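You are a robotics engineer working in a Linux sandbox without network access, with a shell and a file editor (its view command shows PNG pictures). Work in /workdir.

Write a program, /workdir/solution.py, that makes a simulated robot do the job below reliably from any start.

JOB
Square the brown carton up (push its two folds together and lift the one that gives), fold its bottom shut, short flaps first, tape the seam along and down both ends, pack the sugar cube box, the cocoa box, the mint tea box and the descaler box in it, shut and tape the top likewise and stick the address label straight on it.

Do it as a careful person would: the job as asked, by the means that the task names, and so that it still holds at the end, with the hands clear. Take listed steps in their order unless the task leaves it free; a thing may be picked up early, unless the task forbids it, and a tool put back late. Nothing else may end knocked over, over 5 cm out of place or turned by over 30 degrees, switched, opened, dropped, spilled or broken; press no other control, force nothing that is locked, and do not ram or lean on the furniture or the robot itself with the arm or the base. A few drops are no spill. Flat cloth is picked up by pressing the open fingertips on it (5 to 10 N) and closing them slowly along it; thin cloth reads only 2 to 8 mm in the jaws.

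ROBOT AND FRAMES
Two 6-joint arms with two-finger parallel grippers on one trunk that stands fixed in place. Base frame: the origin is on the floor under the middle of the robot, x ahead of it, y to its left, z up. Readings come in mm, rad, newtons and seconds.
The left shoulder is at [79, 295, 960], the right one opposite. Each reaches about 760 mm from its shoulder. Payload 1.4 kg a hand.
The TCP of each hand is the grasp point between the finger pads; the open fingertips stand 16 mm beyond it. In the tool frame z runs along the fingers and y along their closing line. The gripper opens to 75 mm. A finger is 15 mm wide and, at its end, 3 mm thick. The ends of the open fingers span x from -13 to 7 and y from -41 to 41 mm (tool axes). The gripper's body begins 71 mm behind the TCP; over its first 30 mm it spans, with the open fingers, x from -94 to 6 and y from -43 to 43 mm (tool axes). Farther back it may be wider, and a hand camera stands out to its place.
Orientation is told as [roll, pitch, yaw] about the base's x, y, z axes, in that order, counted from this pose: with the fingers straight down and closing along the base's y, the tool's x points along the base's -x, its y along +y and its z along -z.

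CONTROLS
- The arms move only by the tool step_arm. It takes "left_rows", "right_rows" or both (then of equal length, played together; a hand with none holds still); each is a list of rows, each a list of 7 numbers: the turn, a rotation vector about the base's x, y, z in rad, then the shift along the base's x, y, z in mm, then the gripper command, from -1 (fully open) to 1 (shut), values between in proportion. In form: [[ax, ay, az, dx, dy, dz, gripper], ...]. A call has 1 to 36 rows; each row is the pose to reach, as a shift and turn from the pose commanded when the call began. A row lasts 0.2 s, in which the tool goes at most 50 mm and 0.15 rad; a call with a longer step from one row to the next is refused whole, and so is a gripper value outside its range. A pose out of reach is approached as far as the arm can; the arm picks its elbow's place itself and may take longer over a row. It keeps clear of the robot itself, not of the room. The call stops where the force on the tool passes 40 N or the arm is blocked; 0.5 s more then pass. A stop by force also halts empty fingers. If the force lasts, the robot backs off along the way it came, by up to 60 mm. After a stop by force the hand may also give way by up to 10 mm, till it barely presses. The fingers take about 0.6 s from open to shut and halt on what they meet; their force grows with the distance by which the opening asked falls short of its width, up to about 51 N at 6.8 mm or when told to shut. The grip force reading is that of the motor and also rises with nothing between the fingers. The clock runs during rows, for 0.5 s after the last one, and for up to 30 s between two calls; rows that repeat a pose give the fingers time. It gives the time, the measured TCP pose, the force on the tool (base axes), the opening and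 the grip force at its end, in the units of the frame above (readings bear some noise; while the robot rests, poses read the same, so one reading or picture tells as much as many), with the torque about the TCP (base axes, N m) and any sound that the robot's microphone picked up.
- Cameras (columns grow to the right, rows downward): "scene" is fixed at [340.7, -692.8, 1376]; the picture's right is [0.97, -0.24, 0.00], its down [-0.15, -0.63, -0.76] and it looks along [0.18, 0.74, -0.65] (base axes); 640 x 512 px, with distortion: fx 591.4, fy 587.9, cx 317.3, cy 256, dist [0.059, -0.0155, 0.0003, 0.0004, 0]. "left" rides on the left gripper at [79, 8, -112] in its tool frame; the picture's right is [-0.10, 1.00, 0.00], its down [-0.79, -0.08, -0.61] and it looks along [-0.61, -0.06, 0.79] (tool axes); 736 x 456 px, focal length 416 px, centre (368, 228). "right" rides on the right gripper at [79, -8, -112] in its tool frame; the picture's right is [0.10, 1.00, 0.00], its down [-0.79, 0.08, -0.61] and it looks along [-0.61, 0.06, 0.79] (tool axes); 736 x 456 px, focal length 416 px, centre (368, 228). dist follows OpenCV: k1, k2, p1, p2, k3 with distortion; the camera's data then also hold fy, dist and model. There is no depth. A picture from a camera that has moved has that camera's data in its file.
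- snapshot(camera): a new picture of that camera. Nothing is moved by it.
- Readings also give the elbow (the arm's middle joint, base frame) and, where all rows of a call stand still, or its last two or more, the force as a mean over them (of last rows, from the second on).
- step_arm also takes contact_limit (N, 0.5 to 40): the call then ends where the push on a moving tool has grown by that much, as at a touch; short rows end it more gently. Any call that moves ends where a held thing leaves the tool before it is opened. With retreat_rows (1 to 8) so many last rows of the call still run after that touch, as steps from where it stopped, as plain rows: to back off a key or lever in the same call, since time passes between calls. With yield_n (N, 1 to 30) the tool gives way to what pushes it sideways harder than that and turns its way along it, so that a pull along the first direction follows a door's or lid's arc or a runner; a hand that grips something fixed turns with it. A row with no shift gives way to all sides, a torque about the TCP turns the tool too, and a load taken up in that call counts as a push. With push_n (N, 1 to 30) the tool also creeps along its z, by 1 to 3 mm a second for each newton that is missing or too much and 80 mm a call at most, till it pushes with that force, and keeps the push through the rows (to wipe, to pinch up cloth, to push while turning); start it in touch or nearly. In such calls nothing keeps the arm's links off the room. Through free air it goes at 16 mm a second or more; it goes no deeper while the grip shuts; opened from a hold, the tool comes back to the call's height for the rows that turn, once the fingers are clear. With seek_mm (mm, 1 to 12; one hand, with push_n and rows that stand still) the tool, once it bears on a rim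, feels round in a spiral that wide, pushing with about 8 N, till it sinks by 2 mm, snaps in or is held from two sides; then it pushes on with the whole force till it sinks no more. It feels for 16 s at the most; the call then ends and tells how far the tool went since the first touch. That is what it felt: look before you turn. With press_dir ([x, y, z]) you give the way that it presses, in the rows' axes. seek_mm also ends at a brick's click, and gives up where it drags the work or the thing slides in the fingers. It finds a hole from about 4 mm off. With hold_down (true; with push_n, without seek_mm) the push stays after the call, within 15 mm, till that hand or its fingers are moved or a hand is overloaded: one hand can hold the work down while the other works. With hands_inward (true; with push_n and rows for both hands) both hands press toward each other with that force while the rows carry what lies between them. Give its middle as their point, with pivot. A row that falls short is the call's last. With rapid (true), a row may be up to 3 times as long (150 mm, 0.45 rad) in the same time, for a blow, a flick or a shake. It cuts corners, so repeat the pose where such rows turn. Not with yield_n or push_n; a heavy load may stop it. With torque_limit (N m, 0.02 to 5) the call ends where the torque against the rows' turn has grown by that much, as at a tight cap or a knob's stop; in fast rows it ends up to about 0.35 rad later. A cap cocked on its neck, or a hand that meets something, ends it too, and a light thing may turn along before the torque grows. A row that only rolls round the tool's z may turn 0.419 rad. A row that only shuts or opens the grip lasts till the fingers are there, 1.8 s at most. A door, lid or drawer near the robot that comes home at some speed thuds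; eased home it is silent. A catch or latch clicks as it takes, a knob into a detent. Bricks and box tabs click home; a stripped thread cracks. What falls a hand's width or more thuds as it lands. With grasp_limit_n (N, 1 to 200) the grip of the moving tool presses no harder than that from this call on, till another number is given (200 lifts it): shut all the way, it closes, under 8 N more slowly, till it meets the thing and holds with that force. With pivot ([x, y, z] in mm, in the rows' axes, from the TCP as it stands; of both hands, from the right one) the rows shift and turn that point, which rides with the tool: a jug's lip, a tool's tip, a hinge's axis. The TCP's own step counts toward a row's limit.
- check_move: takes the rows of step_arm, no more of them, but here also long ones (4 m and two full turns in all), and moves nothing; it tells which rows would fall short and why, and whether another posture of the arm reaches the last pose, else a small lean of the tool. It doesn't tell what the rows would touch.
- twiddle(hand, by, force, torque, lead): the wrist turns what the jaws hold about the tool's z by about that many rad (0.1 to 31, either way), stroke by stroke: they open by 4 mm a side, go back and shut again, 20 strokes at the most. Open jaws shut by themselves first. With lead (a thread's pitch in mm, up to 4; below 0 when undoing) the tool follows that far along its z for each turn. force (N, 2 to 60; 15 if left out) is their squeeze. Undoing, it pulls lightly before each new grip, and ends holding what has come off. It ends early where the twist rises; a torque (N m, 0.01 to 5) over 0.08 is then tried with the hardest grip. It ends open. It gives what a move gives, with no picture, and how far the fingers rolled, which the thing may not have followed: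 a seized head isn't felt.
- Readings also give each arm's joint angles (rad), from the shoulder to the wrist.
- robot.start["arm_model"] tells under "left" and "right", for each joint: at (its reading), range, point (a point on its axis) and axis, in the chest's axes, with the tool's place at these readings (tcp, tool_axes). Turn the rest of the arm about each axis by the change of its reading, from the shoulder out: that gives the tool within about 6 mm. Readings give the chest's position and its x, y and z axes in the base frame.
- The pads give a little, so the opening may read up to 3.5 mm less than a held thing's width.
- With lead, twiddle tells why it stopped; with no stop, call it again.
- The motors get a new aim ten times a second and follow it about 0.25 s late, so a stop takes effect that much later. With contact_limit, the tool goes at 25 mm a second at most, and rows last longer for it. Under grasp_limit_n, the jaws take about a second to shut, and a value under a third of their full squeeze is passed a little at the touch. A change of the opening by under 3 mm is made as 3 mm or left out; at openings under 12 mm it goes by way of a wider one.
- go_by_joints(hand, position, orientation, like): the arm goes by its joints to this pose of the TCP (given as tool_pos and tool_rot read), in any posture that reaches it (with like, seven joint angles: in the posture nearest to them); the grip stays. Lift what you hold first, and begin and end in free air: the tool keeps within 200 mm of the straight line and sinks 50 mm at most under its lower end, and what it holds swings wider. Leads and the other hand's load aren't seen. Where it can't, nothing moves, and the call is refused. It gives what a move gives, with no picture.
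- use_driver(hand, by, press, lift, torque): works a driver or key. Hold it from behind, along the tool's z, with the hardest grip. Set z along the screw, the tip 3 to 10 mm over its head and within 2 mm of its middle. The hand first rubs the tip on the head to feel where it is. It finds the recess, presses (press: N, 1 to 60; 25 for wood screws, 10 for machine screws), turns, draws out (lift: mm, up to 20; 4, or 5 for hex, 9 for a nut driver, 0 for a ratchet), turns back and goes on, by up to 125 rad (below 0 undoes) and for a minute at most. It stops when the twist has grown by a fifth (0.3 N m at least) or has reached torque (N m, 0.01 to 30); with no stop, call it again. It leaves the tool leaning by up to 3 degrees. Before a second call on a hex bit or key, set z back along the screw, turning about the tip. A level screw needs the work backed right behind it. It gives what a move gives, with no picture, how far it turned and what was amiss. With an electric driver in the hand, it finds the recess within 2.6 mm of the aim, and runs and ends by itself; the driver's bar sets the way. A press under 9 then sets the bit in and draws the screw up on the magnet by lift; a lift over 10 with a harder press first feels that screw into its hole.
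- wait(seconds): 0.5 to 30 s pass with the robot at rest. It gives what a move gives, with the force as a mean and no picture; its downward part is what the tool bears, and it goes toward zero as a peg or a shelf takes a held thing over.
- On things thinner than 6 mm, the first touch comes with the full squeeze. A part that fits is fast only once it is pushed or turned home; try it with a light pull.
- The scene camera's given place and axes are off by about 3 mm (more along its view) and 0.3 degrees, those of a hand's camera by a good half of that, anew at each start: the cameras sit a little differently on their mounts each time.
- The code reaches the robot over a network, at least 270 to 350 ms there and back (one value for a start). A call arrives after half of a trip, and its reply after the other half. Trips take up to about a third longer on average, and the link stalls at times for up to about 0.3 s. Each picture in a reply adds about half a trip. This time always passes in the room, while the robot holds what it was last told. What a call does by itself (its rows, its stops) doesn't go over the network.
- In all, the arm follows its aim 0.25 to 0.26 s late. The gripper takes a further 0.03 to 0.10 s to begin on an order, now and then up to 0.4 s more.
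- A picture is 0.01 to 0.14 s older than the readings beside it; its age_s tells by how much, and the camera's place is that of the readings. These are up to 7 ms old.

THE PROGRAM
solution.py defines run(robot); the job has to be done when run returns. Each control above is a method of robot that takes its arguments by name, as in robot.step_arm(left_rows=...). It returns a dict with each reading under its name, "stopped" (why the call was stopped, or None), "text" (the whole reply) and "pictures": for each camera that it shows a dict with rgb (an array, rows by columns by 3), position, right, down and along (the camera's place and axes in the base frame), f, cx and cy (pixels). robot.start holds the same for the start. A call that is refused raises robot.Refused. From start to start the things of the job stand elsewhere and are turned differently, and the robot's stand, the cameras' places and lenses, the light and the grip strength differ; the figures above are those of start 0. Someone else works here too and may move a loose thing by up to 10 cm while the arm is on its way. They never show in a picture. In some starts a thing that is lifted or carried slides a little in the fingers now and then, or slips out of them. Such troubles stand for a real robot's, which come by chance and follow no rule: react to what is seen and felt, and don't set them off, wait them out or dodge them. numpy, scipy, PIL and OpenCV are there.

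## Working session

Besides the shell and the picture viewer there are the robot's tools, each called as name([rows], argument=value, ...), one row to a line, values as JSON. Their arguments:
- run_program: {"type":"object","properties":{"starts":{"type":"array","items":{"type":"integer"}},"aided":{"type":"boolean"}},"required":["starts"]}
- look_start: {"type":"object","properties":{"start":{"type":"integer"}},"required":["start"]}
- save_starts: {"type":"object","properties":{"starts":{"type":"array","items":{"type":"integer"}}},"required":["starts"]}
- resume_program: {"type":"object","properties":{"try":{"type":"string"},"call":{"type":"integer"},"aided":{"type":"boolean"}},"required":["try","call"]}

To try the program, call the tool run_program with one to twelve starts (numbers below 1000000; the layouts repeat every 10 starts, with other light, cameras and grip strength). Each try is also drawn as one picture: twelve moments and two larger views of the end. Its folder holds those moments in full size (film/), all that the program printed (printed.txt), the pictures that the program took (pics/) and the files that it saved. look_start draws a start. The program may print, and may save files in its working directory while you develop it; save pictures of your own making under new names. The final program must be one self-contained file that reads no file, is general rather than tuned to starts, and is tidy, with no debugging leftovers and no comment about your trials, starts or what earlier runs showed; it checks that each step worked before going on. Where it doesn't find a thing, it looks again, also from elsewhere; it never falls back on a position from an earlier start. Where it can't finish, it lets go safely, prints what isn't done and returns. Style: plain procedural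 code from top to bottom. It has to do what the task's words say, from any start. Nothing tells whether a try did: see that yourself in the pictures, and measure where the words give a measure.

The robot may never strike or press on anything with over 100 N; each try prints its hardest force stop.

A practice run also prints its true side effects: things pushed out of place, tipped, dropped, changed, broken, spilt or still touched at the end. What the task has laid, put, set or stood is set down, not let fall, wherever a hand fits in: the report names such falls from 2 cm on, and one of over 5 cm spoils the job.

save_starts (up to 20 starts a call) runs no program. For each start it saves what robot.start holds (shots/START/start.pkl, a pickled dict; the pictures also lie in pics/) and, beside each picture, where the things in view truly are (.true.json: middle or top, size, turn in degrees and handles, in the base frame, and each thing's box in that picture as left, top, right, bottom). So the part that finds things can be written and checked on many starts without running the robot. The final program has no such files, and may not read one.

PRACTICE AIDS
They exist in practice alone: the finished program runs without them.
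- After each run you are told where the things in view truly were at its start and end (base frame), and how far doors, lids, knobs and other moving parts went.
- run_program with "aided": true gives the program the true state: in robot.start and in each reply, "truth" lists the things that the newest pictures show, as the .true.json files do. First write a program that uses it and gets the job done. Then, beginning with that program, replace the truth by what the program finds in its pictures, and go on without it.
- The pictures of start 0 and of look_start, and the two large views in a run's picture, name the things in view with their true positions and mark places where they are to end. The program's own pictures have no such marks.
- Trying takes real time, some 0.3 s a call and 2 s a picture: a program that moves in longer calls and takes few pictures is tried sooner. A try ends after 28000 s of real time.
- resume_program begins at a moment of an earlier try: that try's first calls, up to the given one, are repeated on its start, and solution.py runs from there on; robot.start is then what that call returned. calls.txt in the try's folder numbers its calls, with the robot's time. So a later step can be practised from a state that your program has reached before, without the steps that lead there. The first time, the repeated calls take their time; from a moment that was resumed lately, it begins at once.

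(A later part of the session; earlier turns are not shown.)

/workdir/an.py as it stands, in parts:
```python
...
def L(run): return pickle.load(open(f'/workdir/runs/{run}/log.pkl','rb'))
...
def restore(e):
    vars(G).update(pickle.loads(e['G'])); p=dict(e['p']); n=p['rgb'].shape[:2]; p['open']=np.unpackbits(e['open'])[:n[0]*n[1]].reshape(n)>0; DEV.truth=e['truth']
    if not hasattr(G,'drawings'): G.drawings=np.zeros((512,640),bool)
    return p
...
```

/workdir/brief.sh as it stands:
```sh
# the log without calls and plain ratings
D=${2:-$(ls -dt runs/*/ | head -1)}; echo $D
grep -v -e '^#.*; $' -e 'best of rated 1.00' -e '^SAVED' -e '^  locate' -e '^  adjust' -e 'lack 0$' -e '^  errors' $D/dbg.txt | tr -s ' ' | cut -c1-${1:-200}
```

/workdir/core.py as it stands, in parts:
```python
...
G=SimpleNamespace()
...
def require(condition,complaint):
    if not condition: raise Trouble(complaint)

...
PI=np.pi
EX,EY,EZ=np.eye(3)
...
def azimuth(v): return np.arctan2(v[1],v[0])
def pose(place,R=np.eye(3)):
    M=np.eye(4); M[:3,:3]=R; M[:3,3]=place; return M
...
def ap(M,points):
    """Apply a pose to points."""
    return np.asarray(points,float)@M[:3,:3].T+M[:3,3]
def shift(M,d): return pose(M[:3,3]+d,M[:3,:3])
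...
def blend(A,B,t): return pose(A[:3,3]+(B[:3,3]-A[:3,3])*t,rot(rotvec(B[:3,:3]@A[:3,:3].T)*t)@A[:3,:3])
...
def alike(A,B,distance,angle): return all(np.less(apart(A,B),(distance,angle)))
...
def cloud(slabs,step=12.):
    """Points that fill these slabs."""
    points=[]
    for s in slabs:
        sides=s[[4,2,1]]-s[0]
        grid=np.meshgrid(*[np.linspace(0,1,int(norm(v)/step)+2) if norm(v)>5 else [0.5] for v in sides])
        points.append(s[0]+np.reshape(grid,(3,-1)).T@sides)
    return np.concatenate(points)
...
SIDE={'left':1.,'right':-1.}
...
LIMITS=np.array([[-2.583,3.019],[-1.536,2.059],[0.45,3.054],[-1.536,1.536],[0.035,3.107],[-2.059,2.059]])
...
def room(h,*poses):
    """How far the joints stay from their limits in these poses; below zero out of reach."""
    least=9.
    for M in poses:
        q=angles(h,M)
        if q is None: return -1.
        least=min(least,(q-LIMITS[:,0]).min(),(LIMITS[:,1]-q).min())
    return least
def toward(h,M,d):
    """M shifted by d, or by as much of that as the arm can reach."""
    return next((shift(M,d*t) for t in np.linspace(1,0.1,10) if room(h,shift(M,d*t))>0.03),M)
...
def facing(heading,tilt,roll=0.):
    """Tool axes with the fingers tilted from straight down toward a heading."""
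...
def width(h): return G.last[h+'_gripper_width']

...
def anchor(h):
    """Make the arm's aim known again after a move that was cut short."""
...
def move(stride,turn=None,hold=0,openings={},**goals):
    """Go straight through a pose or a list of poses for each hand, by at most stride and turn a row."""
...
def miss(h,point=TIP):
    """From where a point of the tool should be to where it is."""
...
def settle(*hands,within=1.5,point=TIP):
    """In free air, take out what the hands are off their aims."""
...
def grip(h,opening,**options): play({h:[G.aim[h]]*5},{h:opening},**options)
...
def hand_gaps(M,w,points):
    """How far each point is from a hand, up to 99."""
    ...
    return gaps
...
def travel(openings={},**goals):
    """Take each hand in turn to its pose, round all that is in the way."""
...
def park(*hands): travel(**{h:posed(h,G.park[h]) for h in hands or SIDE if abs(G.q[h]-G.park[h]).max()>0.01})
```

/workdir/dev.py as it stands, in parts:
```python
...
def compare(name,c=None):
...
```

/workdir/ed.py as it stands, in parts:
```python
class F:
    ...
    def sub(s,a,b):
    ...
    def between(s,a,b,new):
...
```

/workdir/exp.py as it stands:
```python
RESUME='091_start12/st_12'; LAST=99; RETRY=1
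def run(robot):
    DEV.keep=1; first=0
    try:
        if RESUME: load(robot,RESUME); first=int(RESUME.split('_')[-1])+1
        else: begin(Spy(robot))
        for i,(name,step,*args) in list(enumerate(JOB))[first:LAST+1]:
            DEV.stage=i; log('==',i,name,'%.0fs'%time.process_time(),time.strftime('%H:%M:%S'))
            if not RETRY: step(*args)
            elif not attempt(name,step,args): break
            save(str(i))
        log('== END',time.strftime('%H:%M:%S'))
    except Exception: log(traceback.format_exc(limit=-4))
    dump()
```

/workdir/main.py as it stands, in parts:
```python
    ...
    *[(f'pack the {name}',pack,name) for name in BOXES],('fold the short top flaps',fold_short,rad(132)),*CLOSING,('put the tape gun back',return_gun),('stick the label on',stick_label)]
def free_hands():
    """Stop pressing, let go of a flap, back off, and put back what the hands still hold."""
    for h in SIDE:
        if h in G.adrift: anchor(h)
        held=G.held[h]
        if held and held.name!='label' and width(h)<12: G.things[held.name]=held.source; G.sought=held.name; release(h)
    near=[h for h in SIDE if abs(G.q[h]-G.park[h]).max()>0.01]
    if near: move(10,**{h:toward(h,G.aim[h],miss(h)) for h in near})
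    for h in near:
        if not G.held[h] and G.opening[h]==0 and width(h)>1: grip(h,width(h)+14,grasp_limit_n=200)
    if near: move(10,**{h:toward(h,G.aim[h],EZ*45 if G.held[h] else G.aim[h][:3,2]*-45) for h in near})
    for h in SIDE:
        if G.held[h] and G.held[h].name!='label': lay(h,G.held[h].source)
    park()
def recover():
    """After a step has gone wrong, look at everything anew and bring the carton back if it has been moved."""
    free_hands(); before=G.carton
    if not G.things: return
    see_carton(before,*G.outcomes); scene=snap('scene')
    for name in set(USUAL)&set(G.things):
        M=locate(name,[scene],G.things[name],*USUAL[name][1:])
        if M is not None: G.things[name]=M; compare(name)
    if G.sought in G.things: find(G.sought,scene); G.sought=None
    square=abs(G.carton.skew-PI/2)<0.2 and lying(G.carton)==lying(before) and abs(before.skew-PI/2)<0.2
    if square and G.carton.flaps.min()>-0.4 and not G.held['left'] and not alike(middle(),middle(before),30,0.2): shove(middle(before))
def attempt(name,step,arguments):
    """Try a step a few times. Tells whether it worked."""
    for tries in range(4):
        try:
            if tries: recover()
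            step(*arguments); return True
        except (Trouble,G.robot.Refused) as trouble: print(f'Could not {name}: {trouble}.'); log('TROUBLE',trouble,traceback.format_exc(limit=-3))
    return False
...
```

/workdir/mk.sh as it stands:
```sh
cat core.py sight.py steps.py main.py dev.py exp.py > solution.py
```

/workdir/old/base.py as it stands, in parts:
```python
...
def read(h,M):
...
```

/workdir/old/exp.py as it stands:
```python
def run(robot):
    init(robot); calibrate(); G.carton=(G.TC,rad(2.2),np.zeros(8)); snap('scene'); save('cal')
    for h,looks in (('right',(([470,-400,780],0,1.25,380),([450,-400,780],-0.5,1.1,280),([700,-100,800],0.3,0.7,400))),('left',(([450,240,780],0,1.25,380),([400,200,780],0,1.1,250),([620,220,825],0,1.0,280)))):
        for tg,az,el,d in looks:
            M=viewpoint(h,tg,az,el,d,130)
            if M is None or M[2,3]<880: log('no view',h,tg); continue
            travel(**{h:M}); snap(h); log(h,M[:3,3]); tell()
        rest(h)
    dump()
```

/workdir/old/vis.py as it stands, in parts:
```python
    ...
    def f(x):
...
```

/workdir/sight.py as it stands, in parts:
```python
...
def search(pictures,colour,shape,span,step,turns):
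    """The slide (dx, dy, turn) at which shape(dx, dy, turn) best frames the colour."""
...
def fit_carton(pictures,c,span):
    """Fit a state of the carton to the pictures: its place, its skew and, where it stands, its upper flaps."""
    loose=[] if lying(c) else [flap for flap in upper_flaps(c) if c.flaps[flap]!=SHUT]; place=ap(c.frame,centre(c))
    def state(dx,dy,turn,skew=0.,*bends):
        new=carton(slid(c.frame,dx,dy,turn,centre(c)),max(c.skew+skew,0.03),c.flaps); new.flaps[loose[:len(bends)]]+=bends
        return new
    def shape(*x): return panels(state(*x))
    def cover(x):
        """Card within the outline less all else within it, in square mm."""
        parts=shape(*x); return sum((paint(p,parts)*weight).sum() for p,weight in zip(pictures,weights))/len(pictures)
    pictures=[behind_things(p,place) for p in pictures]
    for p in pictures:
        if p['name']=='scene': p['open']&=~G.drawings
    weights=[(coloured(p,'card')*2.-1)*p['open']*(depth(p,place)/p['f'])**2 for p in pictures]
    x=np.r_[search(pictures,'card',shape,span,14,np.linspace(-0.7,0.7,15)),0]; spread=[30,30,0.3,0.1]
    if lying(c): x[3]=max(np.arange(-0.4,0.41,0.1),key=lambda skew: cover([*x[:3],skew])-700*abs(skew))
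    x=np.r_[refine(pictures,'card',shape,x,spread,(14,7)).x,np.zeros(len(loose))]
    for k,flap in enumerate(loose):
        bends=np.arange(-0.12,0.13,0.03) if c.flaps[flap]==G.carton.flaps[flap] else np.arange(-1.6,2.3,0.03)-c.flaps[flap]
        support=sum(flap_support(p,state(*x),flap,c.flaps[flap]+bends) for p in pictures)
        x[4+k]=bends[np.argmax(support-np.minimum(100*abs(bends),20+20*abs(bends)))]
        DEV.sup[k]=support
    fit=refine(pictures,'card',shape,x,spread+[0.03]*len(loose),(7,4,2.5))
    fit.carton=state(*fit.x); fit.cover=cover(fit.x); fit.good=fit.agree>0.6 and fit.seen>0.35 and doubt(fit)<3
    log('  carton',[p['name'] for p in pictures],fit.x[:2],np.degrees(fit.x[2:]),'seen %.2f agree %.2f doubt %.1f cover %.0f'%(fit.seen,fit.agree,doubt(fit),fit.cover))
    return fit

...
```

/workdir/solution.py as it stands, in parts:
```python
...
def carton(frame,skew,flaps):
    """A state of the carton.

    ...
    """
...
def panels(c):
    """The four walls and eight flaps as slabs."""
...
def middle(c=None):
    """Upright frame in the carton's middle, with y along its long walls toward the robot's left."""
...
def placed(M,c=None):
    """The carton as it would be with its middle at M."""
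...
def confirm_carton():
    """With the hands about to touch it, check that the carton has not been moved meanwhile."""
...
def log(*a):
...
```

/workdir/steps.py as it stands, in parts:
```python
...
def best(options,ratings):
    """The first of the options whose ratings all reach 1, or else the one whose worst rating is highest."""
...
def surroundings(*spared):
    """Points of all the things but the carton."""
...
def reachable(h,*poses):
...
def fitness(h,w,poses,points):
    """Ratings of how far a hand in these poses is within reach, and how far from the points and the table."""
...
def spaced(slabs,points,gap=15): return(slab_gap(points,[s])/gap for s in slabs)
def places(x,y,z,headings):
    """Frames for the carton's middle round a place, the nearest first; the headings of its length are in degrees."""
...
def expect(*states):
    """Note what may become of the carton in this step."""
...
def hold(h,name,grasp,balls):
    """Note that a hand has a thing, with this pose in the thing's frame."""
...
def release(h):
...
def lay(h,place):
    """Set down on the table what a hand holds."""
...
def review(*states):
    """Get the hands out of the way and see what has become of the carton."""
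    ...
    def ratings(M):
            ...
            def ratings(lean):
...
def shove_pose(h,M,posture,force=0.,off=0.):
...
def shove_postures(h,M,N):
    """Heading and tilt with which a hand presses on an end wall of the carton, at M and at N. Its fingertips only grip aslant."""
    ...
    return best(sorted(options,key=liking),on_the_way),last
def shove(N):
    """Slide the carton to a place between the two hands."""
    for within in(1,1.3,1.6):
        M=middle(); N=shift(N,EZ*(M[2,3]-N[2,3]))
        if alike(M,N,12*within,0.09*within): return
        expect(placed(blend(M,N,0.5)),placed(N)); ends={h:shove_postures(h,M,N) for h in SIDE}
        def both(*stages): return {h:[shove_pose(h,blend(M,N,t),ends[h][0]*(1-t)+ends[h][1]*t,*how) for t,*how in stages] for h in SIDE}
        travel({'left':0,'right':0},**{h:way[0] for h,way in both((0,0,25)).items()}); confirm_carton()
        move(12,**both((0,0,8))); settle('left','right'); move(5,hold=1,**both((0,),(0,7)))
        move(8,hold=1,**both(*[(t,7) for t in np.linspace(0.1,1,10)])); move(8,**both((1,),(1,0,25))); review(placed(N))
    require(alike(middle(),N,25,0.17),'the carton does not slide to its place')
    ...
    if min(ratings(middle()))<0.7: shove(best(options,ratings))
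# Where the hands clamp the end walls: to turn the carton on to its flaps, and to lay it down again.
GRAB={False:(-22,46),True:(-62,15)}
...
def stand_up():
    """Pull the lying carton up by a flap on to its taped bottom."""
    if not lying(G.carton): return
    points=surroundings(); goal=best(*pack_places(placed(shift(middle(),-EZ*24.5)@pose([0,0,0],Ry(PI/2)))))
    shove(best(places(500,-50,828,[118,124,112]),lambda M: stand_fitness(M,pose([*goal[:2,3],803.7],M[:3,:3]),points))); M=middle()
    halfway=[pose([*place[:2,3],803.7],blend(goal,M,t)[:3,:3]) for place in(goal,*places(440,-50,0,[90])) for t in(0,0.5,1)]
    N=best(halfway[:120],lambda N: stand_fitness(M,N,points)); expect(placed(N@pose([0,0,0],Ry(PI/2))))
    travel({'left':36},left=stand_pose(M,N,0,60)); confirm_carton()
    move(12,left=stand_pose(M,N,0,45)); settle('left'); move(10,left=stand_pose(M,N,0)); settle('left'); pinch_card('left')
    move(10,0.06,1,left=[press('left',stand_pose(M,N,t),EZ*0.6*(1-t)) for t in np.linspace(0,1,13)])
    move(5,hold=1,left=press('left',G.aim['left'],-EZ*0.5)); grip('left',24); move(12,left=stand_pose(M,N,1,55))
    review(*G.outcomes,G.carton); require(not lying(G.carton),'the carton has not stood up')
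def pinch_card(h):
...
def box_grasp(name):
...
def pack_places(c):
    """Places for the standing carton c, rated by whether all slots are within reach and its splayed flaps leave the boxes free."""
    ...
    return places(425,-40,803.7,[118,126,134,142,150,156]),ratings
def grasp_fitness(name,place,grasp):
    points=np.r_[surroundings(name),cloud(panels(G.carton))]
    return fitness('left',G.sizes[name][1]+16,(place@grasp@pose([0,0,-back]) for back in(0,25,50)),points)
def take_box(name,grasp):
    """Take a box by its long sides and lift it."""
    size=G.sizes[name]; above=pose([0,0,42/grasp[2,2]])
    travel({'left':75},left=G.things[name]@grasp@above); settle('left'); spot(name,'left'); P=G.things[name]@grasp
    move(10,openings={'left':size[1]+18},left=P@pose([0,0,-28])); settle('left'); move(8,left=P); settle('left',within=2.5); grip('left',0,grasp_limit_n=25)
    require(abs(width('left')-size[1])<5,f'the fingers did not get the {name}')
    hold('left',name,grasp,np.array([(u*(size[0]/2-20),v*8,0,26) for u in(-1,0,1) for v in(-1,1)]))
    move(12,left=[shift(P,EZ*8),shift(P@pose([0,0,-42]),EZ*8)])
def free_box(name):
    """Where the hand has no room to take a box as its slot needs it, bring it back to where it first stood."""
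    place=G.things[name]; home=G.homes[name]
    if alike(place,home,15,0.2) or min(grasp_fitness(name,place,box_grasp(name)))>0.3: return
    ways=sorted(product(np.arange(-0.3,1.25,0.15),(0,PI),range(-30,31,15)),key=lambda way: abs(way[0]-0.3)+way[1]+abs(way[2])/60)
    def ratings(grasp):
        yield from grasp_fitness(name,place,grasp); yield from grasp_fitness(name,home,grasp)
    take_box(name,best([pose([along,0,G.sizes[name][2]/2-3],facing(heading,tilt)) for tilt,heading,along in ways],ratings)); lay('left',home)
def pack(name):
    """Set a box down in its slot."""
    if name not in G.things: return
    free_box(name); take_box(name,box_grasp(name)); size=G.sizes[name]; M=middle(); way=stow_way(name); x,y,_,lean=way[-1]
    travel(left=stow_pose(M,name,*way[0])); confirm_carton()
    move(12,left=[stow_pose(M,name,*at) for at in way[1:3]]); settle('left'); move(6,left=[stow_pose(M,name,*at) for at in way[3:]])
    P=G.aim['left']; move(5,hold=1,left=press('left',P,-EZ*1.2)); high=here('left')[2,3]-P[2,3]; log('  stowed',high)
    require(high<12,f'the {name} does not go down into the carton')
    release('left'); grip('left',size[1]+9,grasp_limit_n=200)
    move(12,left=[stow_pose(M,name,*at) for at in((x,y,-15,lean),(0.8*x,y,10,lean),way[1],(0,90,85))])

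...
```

```bash
cd /workdir && cat > t.py <<'E'
from ed import F
with F('core.py') as f:
    f.sub('''    """How far the joints stay from their limits in these poses; below zero out of reach."""''','''    """How far the joints stay from their limits, and the wrist from the chest, in these poses; below zero out of reach."""''')
    f.sub('''        least=min(least,(q-LIMITS[:,0]).min(),(LIMITS[:,1]-q).min())
''','''        wrist=ap(M,[-44,0,-240]); chest=max(wrist[0]-125,abs(wrist[1])-250,wrist[2]-1050)
        least=min(least,(q-LIMITS[:,0]).min(),(LIMITS[:,1]-q).min(),chest/100)
''')
with F('steps.py') as f:
    f.between('def shove(N):','# Where the hands clamp','''def shove(M,N):
    """Slide the carton between the two hands."""
    ends={h:shove_postures(h,M,N) for h in SIDE}
    def both(*stages): return {h:[shove_pose(h,blend(M,N,t),ends[h][0]*(1-t)+ends[h][1]*t,*how) for t,*how in stages] for h in SIDE}
    travel({'left':0,'right':0},**{h:way[0] for h,way in both((0,0,25)).items()}); confirm_carton()
    move(12,**both((0,0,8))); settle('left','right'); move(5,hold=1,**both((0,),(0,7)))
    move(8,hold=1,**both(*[(t,7) for t in np.linspace(0.1,1,10)])); move(8,**both((1,),(1,0,25)))
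def drag(M,N):
    """Slide the open carton by its near long flap."""
    def at(A,tilt,back=0.): return A@pose([-76.6,0,100],facing(PI/2,tilt))@pose([0,0,-back])
    tilt=best(np.arange(0.2,0.9,0.1),lambda tilt: (reachable('right',at(A,tilt,back)) for A in(M,N) for back in(0,70)))
    park('left'); travel({'right':50},right=at(M,tilt,70)); confirm_carton()
    move(12,right=at(M,tilt,50)); settle('right'); move(10,right=at(M,tilt)); settle('right'); pinch_card('right')
    move(6,0.04,1,right=[at(blend(M,N,t),tilt) for t in np.linspace(0.1,1,10)]); settle('right',within=3)
    grip('right',30); move(12,right=at(N,tilt,70))
def slide(N):
    """Slide the carton to a place."""
    for within in(1,1.3,1.6):
        M=middle(); N=shift(N,EZ*(M[2,3]-N[2,3]))
        if alike(M,N,12*within,0.09*within): return
        expect(placed(blend(M,N,0.5)),placed(N)); means=drag if G.carton.flaps.min()<-0.4 else shove
        means(M,N); review(placed(N))
    require(alike(middle(),N,25,0.17),'the carton does not slide to its place')
def station(options,ratings):
    """Slide the carton to the best of these places, unless it will do where it is."""
    present=min(ratings(middle()))
    if present>0.7: return
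    place=best(options,ratings)
    if min(ratings(place))>present+0.15: slide(place)
''')
    f.sub("shove(best(places(500,-50,828","slide(best(places(500,-50,828")
    f.between('def grasp_fitness','def take_box','''def grasp_fitness(name,P,points): return fitness('left',G.sizes[name][1]+16,(P@pose([0,0,-back]) for back in(0,25,50)),points)
''')
    f.between('def free_box','def pack(name)','''def free_box(name):
    """Where the hand has no room to take a box as its slot needs it, bring it back to where it first stood."""
    place=G.things[name]; home=G.homes[name]; others=surroundings(name); points=surroundings(); M=middle()
    if alike(place,home,15,0.2) or min(grasp_fitness(name,place@box_grasp(name),np.r_[others,cloud(panels(G.carton))]))>0.3: return
    ways=sorted(product(np.arange(-0.3,0.8,0.15),(0,PI),range(-30,31,15)),key=lambda way: abs(way[0]-0.15)+way[1]+abs(way[2])/60)
    grasps=[pose([along,0,G.sizes[name][2]/2-3],facing(heading,tilt)) for tilt,heading,along in ways]
    grasp=best(grasps,lambda grasp: (rating for A in(place,home) for rating in grasp_fitness(name,A@grasp,others)))
    def aside(N):
        walls=panels(placed(N)); yield from spaced(walls,points,10)
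        yield min(hand_gaps(place@grasp@pose([0,0,-back]),75,cloud(walls,20)).min() for back in(0,50))/15
    station(places(M[0,3]+20,M[1,3]-40,M[2,3],np.degrees(azimuth(M[:3,1]))+np.array([0,12,-12])),aside)
    take_box(name,grasp); lay('left',home)
''')
    f.sub("free_box(name); take_box(name,box_grasp(name));","free_box(name); station(*pack_places(G.carton)); take_box(name,box_grasp(name));")
with F('main.py') as f:
    f.between('def free_hands','def recover','''def give_way(*ways):
    """Shift the hands by the first of these ways that the arms can go."""
    for way in ways:
        try: move(10,**{h:toward(h,G.aim[h],d) for h,d in way.items()}); return
        except Trouble:
            for h in way: anchor(h)
def free_hands():
    """Stop pressing, let go of a flap, back off, and put back what the hands still hold."""
    for h in SIDE:
        if h in G.adrift: anchor(h)
        held=G.held[h]
        if held and held.name!='label' and width(h)<12: G.things[held.name]=held.source; G.sought=held.name; release(h)
    busy=[h for h in SIDE if abs(G.q[h]-G.park[h]).max()>0.01]
    if busy: give_way({h:miss(h) for h in busy})
    for h in busy:
        if not G.held[h] and G.opening[h]==0 and width(h)>1: grip(h,min(75,width(h)+14),grasp_limit_n=200)
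        give_way({h:EZ*45 if G.held[h] else G.aim[h][:3,2]*-45},{h:EZ*45},{h:EX*30+EZ*30})
    for h in SIDE:
        if G.held[h] and G.held[h].name!='label': lay(h,G.held[h].source)
    park()
''')
    f.sub("if square and G.carton.flaps.min()>-0.4 and not G.held['left'] and not alike(middle(),middle(before),30,0.2): shove(middle(before))","if square and not G.held['left'] and not alike(middle(),middle(before),30,0.2): slide(middle(before))")
    f.sub("log('TROUBLE',trouble,traceback.format_exc(limit=-3))","log('TROUBLE',trouble,[(fr.name,fr.lineno) for fr in traceback.extract_tb(trouble.__traceback__)][1:-1])")
E
python3 t.py && sh mk.sh && cat ed.py mk.sh && python3 -c "import ast;ast.parse(open('solution.py').read())"
```

```text
class F:
    def __init__(s,name): s.name=name; s.s=open('/workdir/'+name).read()
    def __enter__(s): return s
    def __exit__(s,*e):
        if e[0] is None: open('/workdir/'+s.name,'w').write(s.s)
    def sub(s,a,b):
        assert a in s.s,a
        s.s=s.s.replace(a,b)
    def between(s,a,b,new):
        i=s.s.index(a); j=s.s.index(b,i+1) if b else len(s.s); s.s=s.s[:i]+new+s.s[j:]
cat core.py sight.py steps.py main.py dev.py exp.py > solution.py
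```

resume_program(try="091_start12", call=372, aided=true)

```text
start 12: the program ran to its end; ended at 1818 s after 287 calls; force stops 0; side effects: parcel gun is still touched; picture: runs/093_start12/film.png
truly, at the start (base frame, mm): brown carton middle [455.0, 44.0, 752.0], turned -90.0 degrees; sugar cube box middle [360.0, 244.0, 768.0], turned 0.0 degrees; brown carton inside top [410.0, 44.0, 828.0], turned -90.0 degrees; cocoa box middle [360.0, 344.0, 770.0], turned 0.0 degrees; mint tea box middle [485.0, 244.0, 770.0], turned 0.0 degrees; descaler box middle [485.0, 344.0, 765.0], turned 0.0 degrees; address label middle [614.0, 269.0, 825.0], turned -90.0 degrees; brown carton front bottom flap middle [366.0, 44.0, 752.0], turned to 0.0 degrees (shut 90.0, open 0.0); brown carton left bottom flap middle [370.0, 74.0, 758.0], turned to 0.0 degrees (shut 90.0, open 0.0); brown carton back bottom flap middle [366.0, -106.0, 761.0], turned to 0.0 degrees (shut 90.0, open 0.0); brown carton right bottom flap middle [370.0, -136.0, 754.0], turned to -0.0 degrees (shut 90.0, open 0.0); brown carton left wall middle [455.0, 74.0, 758.0], turned to 2.0 degrees (shut 90.0, open 0.0); brown carton back wall middle [455.0, -106.0, 761.0], turned to 178.0 degrees (shut 90.0, open 0.0); brown carton right wall middle [455.0, -136.0, 754.0], turned to 2.0 degrees (shut 90.0, open 0.0); brown carton left top flap middle [540.0, 74.0, 758.0], turned to 0.0 degrees (shut 90.0, open 0.0); brown carton front top flap middle [544.0, 44.0, 752.0], turned to 0.0 degrees (shut 90.0, open 0.0)
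truly, at the end (base frame, mm): brown carton middle [575.0, -42.0, 802.0], turned -41.0 degrees; mint tea box middle [586.0, -97.0, 777.0], turned -44.0 degrees; descaler box middle [534.0, -151.0, 772.0], turned -43.0 degrees; address label middle [614.0, 269.0, 825.0], turned -90.0 degrees; red tape gun middle [674.0, -232.0, 964.0], turned 98.0 degrees; brown carton left top flap middle [474.0, -55.0, 851.0], turned to 86.8 degrees (shut 90.0, open 0.0); brown carton back top flap middle [493.0, -139.0, 881.0], turned to 43.2 degrees (shut 90.0, open 0.0); brown carton front top flap middle [559.0, -60.0, 882.0], turned to 40.1 degrees (shut 90.0, open 0.0); brown carton right top flap middle [577.0, -146.0, 851.0], turned to 87.0 degrees (shut 90.0, open 0.0); brown carton right wall middle [606.0, -171.0, 802.0], turned to 89.2 degrees (shut 90.0, open 0.0); carton leaflet middle [790.0, -61.0, 883.0], turned -90.0 degrees; label feeder middle [640.0, 269.0, 787.0], turned -90.0 degrees
truly, parts that move: brown carton front bottom flap turns from 90 (shut) to 0 (open) degrees: 0 at the start, 0 to 90.3 on the way, 90 at the end; brown carton left bottom flap turns from 90 (shut) to 0 (open) degrees: 0 at the start, 0 to 97.5 on the way, 89.7 at the end; brown carton back bottom flap turns from 90 (shut) to 0 (open) degrees: 0 at the start, 0 to 90 on the way, 90 at the end; brown carton right bottom flap turns from 90 (shut) to 0 (open) degrees: -0 at the start, -0 to 96.4 on the way, 89.9 at the end; brown carton left wall turns from 90 (shut) to 0 (open) degrees: 2 at the start, 2 to 89.2 on the way, 89.2 at the end; brown carton back wall turns from 90 (shut) to 0 (open) degrees: 178 at the start, 90.8 to 178 on the way, 90.8 at the end; brown carton right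 wall turns from 90 (shut) to 0 (open) degrees: 2 at the start, 2 to 89.2 on the way, 89.2 at the end; brown carton left top flap turns from 90 (shut) to 0 (open) degrees: 0 at the start, -68.8 to 132.1 on the way, 86.8 at the end
Could not pack the sugar cube box: the sugar cube box is not where it was.
Could not tape the seam: the carton is not where it was.
Could not tape the seam: the carton is not where it was.
Could not tape the seam: the carton is not where it was.
Could not tape the seam: the carton is not where it was.
```

```bash
cd /workdir; sh brief.sh 220 | grep -v -e "SEE [a-z]* [a-z]* box" -e "^ route" | tail -90
```

```text
 SEE carton [ 444. -103. 804.] 118 sk 88 [ 90 90 90 90 0 -49 1 -68] err [-2.5 -0.5 1.4] 0.1 true sk 87 [ 90 96 90 97 0 -50 0 -69] tilt 0
 carton ['scene'] [-1.6 -2.1] [-0.7 -0. -0.2 -0.1 0.2 0.1] seen 1.00 agree 0.98 doubt 0.3 cover 65837
 SEE carton [423. -42. 804.] 117 sk 88 [ 90 90 90 90 0 -48 1 -69]
 carton ['scene'] [-0. 0.2] [-0. -0.1 -0.3 -0. -0.1 -0.2] seen 0.88 agree 0.98 doubt 0.3 cover 59932
 SEE carton [423. -42. 804.] 117 sk 87 [ 90 90 90 90 0 -49 1 -69] err [-2.6 -0.9 1.3] 0.0 true sk 87 [ 90 96 90 97 0 -50 0 -69] tilt 0
 stowed 0.18754240758971719
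== 14 pack the cocoa box 12s 06:27:26
 SEE cocoa box [357. 347. 770.] 0 err [-3.2 2.8 0. ] 0.0
 carton ['scene'] [-0.2 0.1] [-0. -0.1 -0.4 0.1 -0.1 -0.1] seen 0.87 agree 0.99 doubt 0.3 cover 58769
 SEE carton [423. -42. 804.] 117 sk 87 [ 90 90 90 90 1 -48 1 -69] err [-2.7 -1. 1.4] -0.0 true sk 87 [ 90 95 90 90 0 -50 0 -69] tilt 0
 stowed -1.8398160580846934
== 15 pack the mint tea box 15s 06:27:57
 carton ['scene'] [-2.8 -1.4] [ 0. -0.1 -0.4 0.1 -0.1 -0.1] seen 0.88 agree 0.99 doubt 0.3 cover 49831
 SEE carton [421. -44. 804.] 117 sk 87 [ 90 90 90 90 1 -48 1 -69] err [-2.7 -0.7 1.4] -0.0 true sk 87 [ 90 95 90 90 0 -50 0 -69] tilt 0
 stowed 0.9943042441535681
== 16 pack the descaler box 18s 06:28:33
 SEE descaler box [483. 346. 765.] 0 err [-1.7 2.1 0. ] -0.1
 carton ['scene'] [-2.8 -1.6] [ 0. -0.1 -0.4 0.1 0.2 -0. ] seen 0.88 agree 0.98 doubt 0.3 cover 40909
 SEE carton [421. -44. 804.] 117 sk 87 [ 90 90 90 90 1 -48 1 -69] err [-2.6 -0.9 1.4] -0.0 true sk 87 [ 90 90 90 90 0 -50 0 -69] tilt 0
 stowed 1.1881385442494548
== 17 fold the short top flaps 20s 06:29:07
 postures left [array([1.3, 1. ]), array([1.3, 1.1]), array([1.3, 0.9]), array([1.3, 0.8]), array([1.3, 0.8])]
 postures right [array([1.1, 0.9]), array([1.2, 1.1]), array([1.3, 0.9]), array([1.3, 0.8]), array([1.3, 0.8])]
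 carton ['scene'] [-2.8 -1.4] [ 0. 0.1 -2. 0.2 -0.7 -0.6] seen 0.62 agree 0.93 doubt 0.4 cover 21806
 SEE carton [421. -43. 804.] 117 sk 88 [ 90 90 90 90 1 -49 -1 -70] err [-2.7 -0.5 1.4] -0.0 true sk 87 [ 90 90 90 90 0 -50 0 -69] tilt 0
#489 t=1347 
 short [array([-0.4, 63.2, 15.9]), array([ -2.8, -64.2, 17.2])]
 carton ['scene'] [-2.3 -1.7] [ 0.2 -0.1 -1.9 0. -2.1 8.7] seen 1.00 agree 0.96 doubt 0.2 cover 46214
 SEE carton [421. -44. 804.] 117 sk 87 [90 90 90 90 0 91 -1 80]
== 18 fold the far long flap 23s 06:30:06
 best of rated 0.61 @40 place_for_taping.<locals>.ratings
 best of rated -0.43 @3 shove_postures.<locals>.<lambda>
 best of rated 0.85 @24 shove_postures.<locals>.on_the_way
 carton ['scene'] [0. 0.3] [-0.2 -0.4 -0. 0.2 -0.1 0. ] seen 0.41 agree 0.72 doubt 0.8 cover 6591
 SEE carton [422. -44. 804.] 117 sk 87 [90 90 90 90 1 91 -1 80] err [-2.4 -1. 1.6] 0.0 true sk 87 [90 90 90 90 0 93 0 80] tilt 0
 carton ['scene'] [-3. 1.8] [-1.8 0.1 -0.2 0.1 -0.7 -7.9] seen 0.97 agree 0.99 doubt 0.3 cover 47675
 SEE carton [517. -98. 804.] 138 sk 88 [90 90 90 90 1 83 -1 79]
 carton ['scene'] [0. 0.] [ 0.1 0.1 0. -0.4 -0.1 0.7] seen 0.70 agree 1.00 doubt 0.4 cover 24514
 SEE carton [517. -98. 804.] 138 sk 88 [90 90 90 90 0 83 -1 79] err [-2.7 -0.5 1.5] 0.1 true sk 87 [90 90 90 90 0 80 0 80] tilt 0
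#520 t=1448 
 carton ['scene'] [ 1.7 -1.4] [ 0.1 0.3 -0.2 -1.6 2.3 -5.1] seen 1.00 agree 0.99 doubt 0.3 cover 37804
 SEE carton [518. -99. 804.] 138 sk 88 [90 90 90 90 41 78 -1 81]
== 19 fold the near long flap 37s 06:31:50
 best of rated 0.61 @40 place_for_taping.<locals>.ratings
 carton ['scene'] [ 0. -0.] [ 0. 0. -0.1 -0. -0.4 -0.1] seen 1.00 agree 0.99 doubt 0.3 cover 37685
 SEE carton [518. -99. 804.] 138 sk 88 [90 90 90 90 41 77 -1 81] err [-2.4 -0.5 1.6] 0.2 true sk 87 [90 90 90 90 43 84 0 88] tilt 0
#537 t=1503 
 carton ['scene'] [ 6.1 -2.3] [ 0.6 1.5 -0.5 -2.7 6.3 0.3] seen 1.00 agree 0.97 doubt 0.3 cover 41509
 SEE carton [ 523. -100. 804.] 139 sk 89 [90 90 90 90 39 78 42 88]
== 20 turn the tape gun 44s 06:32:33
== 21 tape the seam 44s 06:32:33
 best of rated 0.61 @40 place_for_taping.<locals>.ratings
 SEE tape gun [ 625. -312. 779.] 45 err [-2.1 6.7 0. ] 0.3
 carton ['scene'] [52.4 66.2] [-4.7 -3.4 0. -0. -0. -0.4] seen 0.52 agree 0.47 doubt 1.3 cover 11610
 SEE carton [578. -37. 804.] 134 sk 86 [90 90 90 90 39 77 42 88] err [53.1 63.3 1.5] -4.7 true sk 89 [90 90 90 90 40 87 43 87] tilt 0
TROUBLE the carton is not where it was [('tape', 1028), ('confirm_carton', 590)]
 carton ['scene'] [-0. -0.1] [ 0. 0. 0.2 -0. -0.7 6. ] seen 1.00 agree 0.96 doubt 0.3 cover 41601
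 carton ['scene'] [0.2 0.3] [-0. 0.] seen 1.00 agree 0.95 doubt 0.4 cover 41486
 SEE carton [ 523. -100. 804.] 139 sk 89 [90 90 90 90 39 84 43 87]
 SEE label [612. 269. 825.] 0 err [-2.4 0.2 0. ] 0.4
 SEE leaflet [694. -61. 750.] 0
 SEE tape gun [ 627. -309. 779.] 48 err [1.7 8.3 0. ] 2.8
 best of rated 0.61 @40 place_for_taping.<locals>.ratings
 SEE tape gun [ 627. -313. 779.] 45 err [-1.4 5.9 0. ] 0.4
 carton ['scene'] [51.5 65.5] [-4.6 -3.5 0. -0. -0. -0.4] seen 0.52 agree 0.44 doubt 1.4 cover 11747
 SEE carton [578. -38. 804.] 134 sk 86 [90 90 90 90 39 83 43 87] err [52.3 62.5 1.5] -4.6 true sk 89 [90 90 90 90 40 87 43 87] tilt 0
TROUBLE the carton is not where it was [('tape', 1028), ('confirm_carton', 590)]
 carton ['scene'] [ 0.1 -0. ] [ 0.1 0. 0. 0. -0.6 0.9] seen 1.00 agree 0.98 doubt 0.3 cover 41601
 carton ['scene'] [0.2 0.4] [-0.1 -0. ] seen 1.00 agree 0.94 doubt 0.4 cover 41520
 SEE carton [ 523. -100. 804.] 139 sk 89 [90 90 90 90 39 85 43 86]
 SEE label [612. 269. 825.] 0 err [-2.4 0.2 0. ] 0.4
 SEE leaflet [694. -61. 750.] 0
 SEE tape gun [ 628. -308. 779.] 48 err [1.5 8.1 0. ] 2.6
 best of rated 0.61 @40 place_for_taping.<locals>.ratings
 SEE tape gun [ 627. -310. 779.] 46 err [-0.3 7.8 0. ] 1.0
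 carton ['scene'] [59.4 56.8] [-6.1 4.5 0. 0. 0. 0. ] seen 0.56 agree 0.36 doubt 1.4 cover 11068
 SEE carton [578. -39. 804.] 133 sk 94 [90 90 90 90 39 85 43 86] err [53. 61.4 1.5] -6.0 true sk 89 [90 90 90 90 40 87 43 87] tilt 0
TROUBLE the carton is not where it was [('tape', 1028), ('confirm_carton', 590)]
 carton ['scene'] [-0.1 0.1] [-0. -0. 0.1 -0. -0.6 0.8] seen 1.00 agree 0.98 doubt 0.3 cover 41618
 carton ['scene'] [0. 0.5] [-0.1 -0.1] seen 1.00 agree 0.94 doubt 0.4 cover 41510
 SEE carton [ 523. -100. 804.] 139 sk 89 [90 90 90 90 39 85 43 86]
 SEE label [612. 269. 825.] 0 err [-2.4 0.2 0. ] 0.4
 SEE leaflet [694. -61. 750.] 0
 SEE tape gun [ 627. -307. 779.] 49 err [1.2 8.2 0. ] 2.7
 best of rated 0.61 @40 place_for_taping.<locals>.ratings
 SEE tape gun [ 627. -310. 779.] 47 err [-1. 5.7 0. ] 0.6
 carton ['scene'] [57.6 55. ] [-6.7 4.1 0. 1.7 0. 0. ] seen 0.57 agree 0.38 doubt 1.4 cover 11745
 SEE carton [577. -41. 804.] 132 sk 93 [90 90 90 90 40 85 43 86] err [51.5 59.2 1.5] -6.6 true sk 89 [90 90 90 90 40 87 43 87] tilt 0
TROUBLE the carton is not where it was [('tape', 1028), ('confirm_carton', 590)]
== END 06:37:22
```

View /workdir/runs/093_start12/film.png

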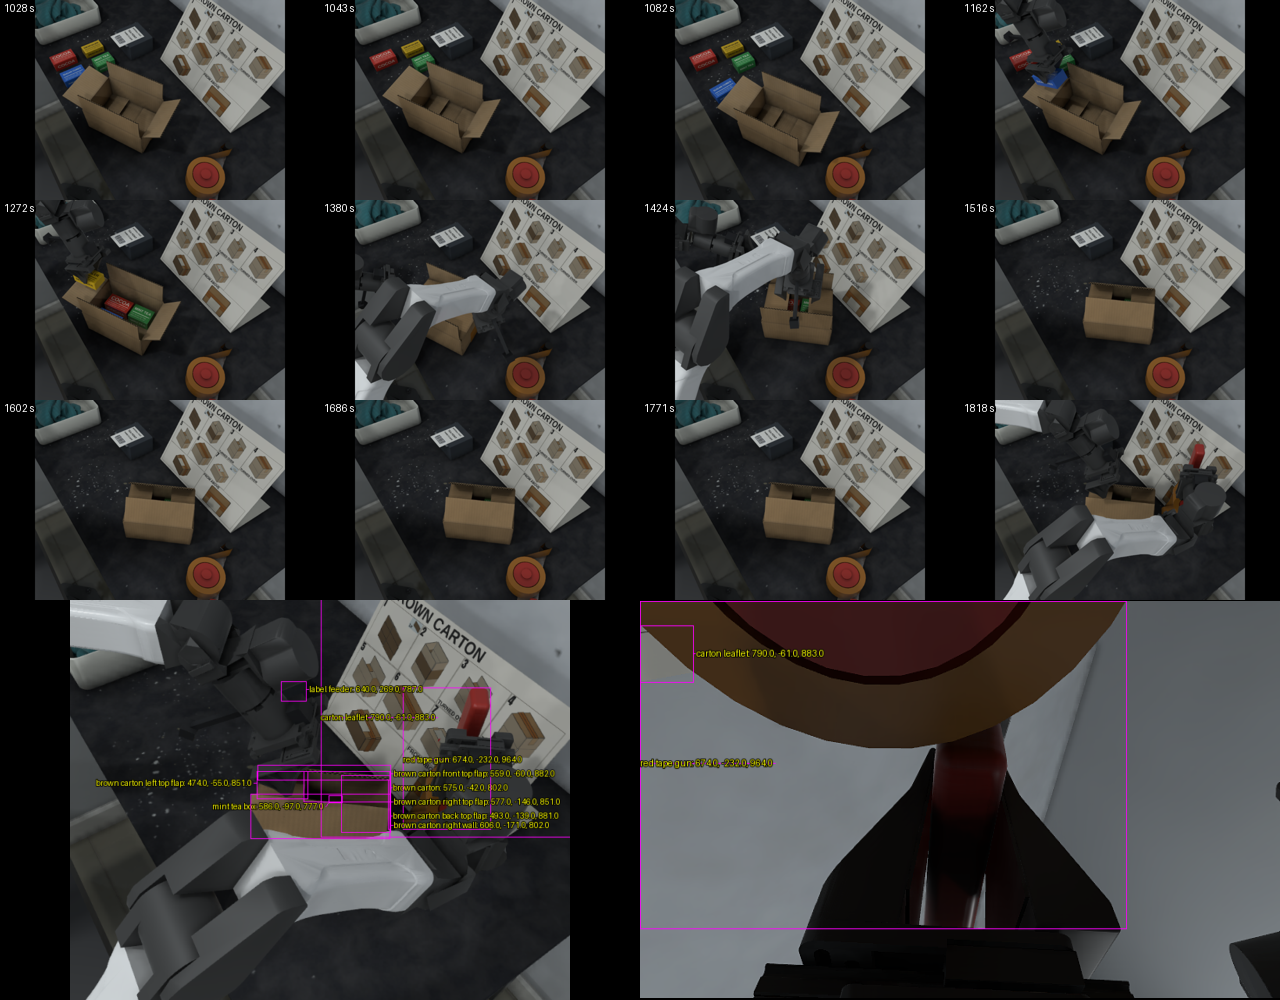

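```bash
cd /workdir && cat > t.py <<'E'
from ed import F
with F('sight.py') as f:
    f.sub("x=np.r_[search(pictures,'card',shape,span,14,np.linspace(-0.7,0.7,15)),0]; spread","x=max(np.zeros(4),np.r_[search(pictures,'card',shape,span,14,np.linspace(-0.7,0.7,15)),0],key=cover); spread")
with F('exp.py') as f: f.sub("091_start12/st_12","093_start12/st_20")
E
python3 t.py; sh mk.sh; grep SAVED runs/093_start12/dbg.txt; sed -n '/== 18/,/== 19/p' runs/093_start12/dbg.txt | grep -e '^#' | head -20 | cut -c1-200; cat > t.py <<'E'
exec(open('an.py').read())
P=L('093_start12')
for e in P:
    if e['p']['name']=='scene' and e['stage']==21:
        p=restore(e); f=fit_carton([p],G.carton,130); compare('carton',f.carton); break
E
python3 t.py
```

```text
SAVED 13 call 437
SAVED 14 call 452
SAVED 15 call 466
SAVED 16 call 481
SAVED 17 call 494
SAVED 18 call 527
SAVED 19 call 542
SAVED 20 call 542
#495 t=1374 L [343.3  85.6 832.7] e=[ 0.3  0.9 -2.7] F=[0.2 0.1 3.1] w=0.0; 
#496 t=1380 R [ 484.3 -179.4  845.2] e=[-0.3 -0.1  0.5] F=[-5.9  0.   0. ] w=0.0; 
#498 t=1382 L [351.6  67.9 834.5] e=[ 0.8 -1.9 -0.7] F=[-1.8  1.6  0.6] w=0.0; R [ 476.4 -166.2  841.4] e=[-0.3 -2.  -3.4] F=[ 6.9  0.4 -0.4] w=0.0; 
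#499 t=1383 L [352.   68.1 834.9] e=[ 1.2 -1.6 -0.2] F=[ 1.9  0.1 -1.5] w=0.0; R [ 475.2 -165.1  842.4] e=[-1.7 -0.8 -2.4] F=[-0.6 -0.2 -3.2] w=0.0; 
#500 t=1385 L [349.7  71.8 832.8] e=[-1.   2.2 -2.5] F=[ 2.6  0.  -4.5] w=0.0; R [ 477.4 -163.   846. ] e=[0.7 1.3 1.2] F=[ 0.7 -0.5 -2.2] w=0.0; 
#501 t=1386 L [350.   70.7 835.2] e=[-0.7  1.1  0.1] F=[ 0.8  1.3 -2.8] w=0.0; R [ 476.2 -164.2  846.6] e=[-0.6  0.1  1.8] F=[ 0.6 -0.4 -1.6] w=0.0; 
#502 t=1389 L [356.   60.1 839.9] e=[ -3.7  31.7 -26.2] F=[-3.3  6.4 -0.6] w=0.0; R [ 467.8 -150.2  845.4] e=[ 20.9 -26.7  -1.2] F=[ 0.1 -6.4 -1.2] w=0.0; 
#503 t=1394 L [418.8 -24.8 839.3] e=[-10.6  31.2 -22.9] F=[-5.8  7.8  0.9] w=0.0; R [ 594.2 -181.3  838.3] e=[ 26.4 -24.6   4.3] F=[-4.2 -1.5  0. ] w=0.0; 
#504 t=1397 L [397.3  -9.  834.3] e=[-1.   2.3 -1. ] F=[ 3.4 -4.7 -2.6] w=0.0; R [ 625.9 -204.   847.3] e=[ 3.6 -0.2 10.3] F=[-9.9  1.9  0.5] w=0.0; 
#505 t=1406 L [ 234.   516.8 1007.8] e=[-1.9 -2.   1.2] F=[-1.1 -2.4 -1.4] w=0.0; 
#506 t=1412 R [ 235.3 -529.4 1010.2] e=[ 2.4 -1.6  3.5] F=[ 1.3 -1.6  1. ] w=0.0; 
#508 t=1417 L [461.9  53.5 924. ] e=[-0.1  0.7  2.3] F=[1.3 0.9 2.2] w=40.0; 
#509 t=1424 R [ 502.4 -115.1  916.1] e=[1.5 0.9 5.1] F=[-4.7 -2.5  0.2] w=74.6; 
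#511 t=1426 R [ 503.  -115.3  898.1] e=[2.2 0.7 7. ] F=[ 1.1 -0.8  1.6] w=74.6; 
#512 t=1427 R [ 501.6 -116.1  890.5] e=[ 0.6 -0.2 -0.6] F=[-0.9 -0.3  1.4] w=74.6; 
#513 t=1430 R [ 500.6 -115.9  855.6] e=[5.1 2.5 6.7] F=[ 0.5 -0.7  4. ] w=74.9; 
#514 t=1431 L [472.3  44.7 920.8] e=[0.3 0.7 3.5] F=[-2.9  1.6  1.4] w=40.0; 
#515 t=1432 L [473.1  43.8 917.8] e=[ 1.2 -0.1  0.5] F=[-0.8  0.8  2.7] w=40.0; 
#516 t=1434 L [496.8  20.3 907.6] e=[-0.7 -0.9  1.5] F=[-4.5  3.5  1.4] w=40.0; 
#517 t=1435 L [497.7  21.  906.4] e=[ 0.1 -0.3  0.2] F=[-3.6  2.1  0.4] w=40.0; 
  carton ['scene'] [0.6 1.2] [-0.2 -0.6 -4.4  1.7 -0.   0.5] seen 0.35 agree 0.76 doubt 0.8 cover 14412
  SEE carton [ 524. -100.  804.] 139 sk 89 [90 90 90 90 40 78 38 88] err [-1.3  0.8  1.5] -0.2 true sk 89 [90 90 90 90 40 87 43 87] tilt 0
```

resume_program(try="093_start12", call=542, aided=true)

```text
start 12: the program ran to its end; ended at 2100 s after 258 calls; force stops 0; side effects: none; picture: runs/094_start12/film.png
truly, at the start (base frame, mm): brown carton middle [455.0, 44.0, 752.0], turned -90.0 degrees; sugar cube box middle [360.0, 244.0, 768.0], turned 0.0 degrees; brown carton inside top [410.0, 44.0, 828.0], turned -90.0 degrees; cocoa box middle [360.0, 344.0, 770.0], turned 0.0 degrees; mint tea box middle [485.0, 244.0, 770.0], turned 0.0 degrees; descaler box middle [485.0, 344.0, 765.0], turned 0.0 degrees; address label middle [614.0, 269.0, 825.0], turned -90.0 degrees; brown carton front bottom flap middle [366.0, 44.0, 752.0], turned to 0.0 degrees (shut 90.0, open 0.0); brown carton left bottom flap middle [370.0, 74.0, 758.0], turned to 0.0 degrees (shut 90.0, open 0.0); brown carton back bottom flap middle [366.0, -106.0, 761.0], turned to 0.0 degrees (shut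 90.0, open 0.0); brown carton right bottom flap middle [370.0, -136.0, 754.0], turned to -0.0 degrees (shut 90.0, open 0.0); brown carton left wall middle [455.0, 74.0, 758.0], turned to 2.0 degrees (shut 90.0, open 0.0); brown carton back wall middle [455.0, -106.0, 761.0], turned to 178.0 degrees (shut 90.0, open 0.0); brown carton right wall middle [455.0, -136.0, 754.0], turned to 2.0 degrees (shut 90.0, open 0.0); brown carton left top flap middle [540.0, 74.0, 758.0], turned to 0.0 degrees (shut 90.0, open 0.0); brown carton front top flap middle [544.0, 44.0, 752.0], turned to 0.0 degrees (shut 90.0, open 0.0)
truly, at the end (base frame, mm): brown carton middle [573.0, -41.0, 802.0], turned -41.0 degrees; address label middle [502.0, -125.0, 856.0], turned -130.0 degrees; teal t-shirt middle [438.0, 592.0, 799.0], its own corners (two of the hem, then the upper outer ends) [[445.0, 500.0, 758.0], [420.0, 603.0, 757.0], [562.0, 512.0, 767.0], [378.0, 525.0, 756.0]], the middle of its top edge [469.0, 701.0, 759.0], 12% lying open; kit crate middle [460.0, 601.0, 792.0], turned 0.0 degrees; red tape gun middle [479.0, -334.0, 779.0], turned 0.0 degrees
truly, parts that move: brown carton front bottom flap turns from 90 (shut) to 0 (open) degrees: 0 at the start, 0 to 90.3 on the way, 90 at the end; brown carton left bottom flap turns from 90 (shut) to 0 (open) degrees: 0 at the start, 0 to 97.5 on the way, 89.7 at the end; brown carton back bottom flap turns from 90 (shut) to 0 (open) degrees: 0 at the start, 0 to 90 on the way, 90 at the end; brown carton right bottom flap turns from 90 (shut) to 0 (open) degrees: -0 at the start, -0 to 96.4 on the way, 89.7 at the end; brown carton left wall turns from 90 (shut) to 0 (open) degrees: 2 at the start, 2 to 89.2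 on the way, 89.2 at the end; brown carton back wall turns from 90 (shut) to 0 (open) degrees: 178 at the start, 90.8 to 178 on the way, 90.8 at the end; brown carton right wall turns from 90 (shut) to 0 (open) degrees: 2 at the start, 2 to 89.2 on the way, 89.2 at the end; brown carton left top flap turns from 90 (shut) to 0 (open) degrees: 0 at the start, -68.8 to 132.1 on the way, 89.8 at the end
Could not tape the seam: the roller does not go round an edge.
Could not tape the seam: the tape gun is not where it was.
Could not tape the seam: the tape gun is not where it was.
```

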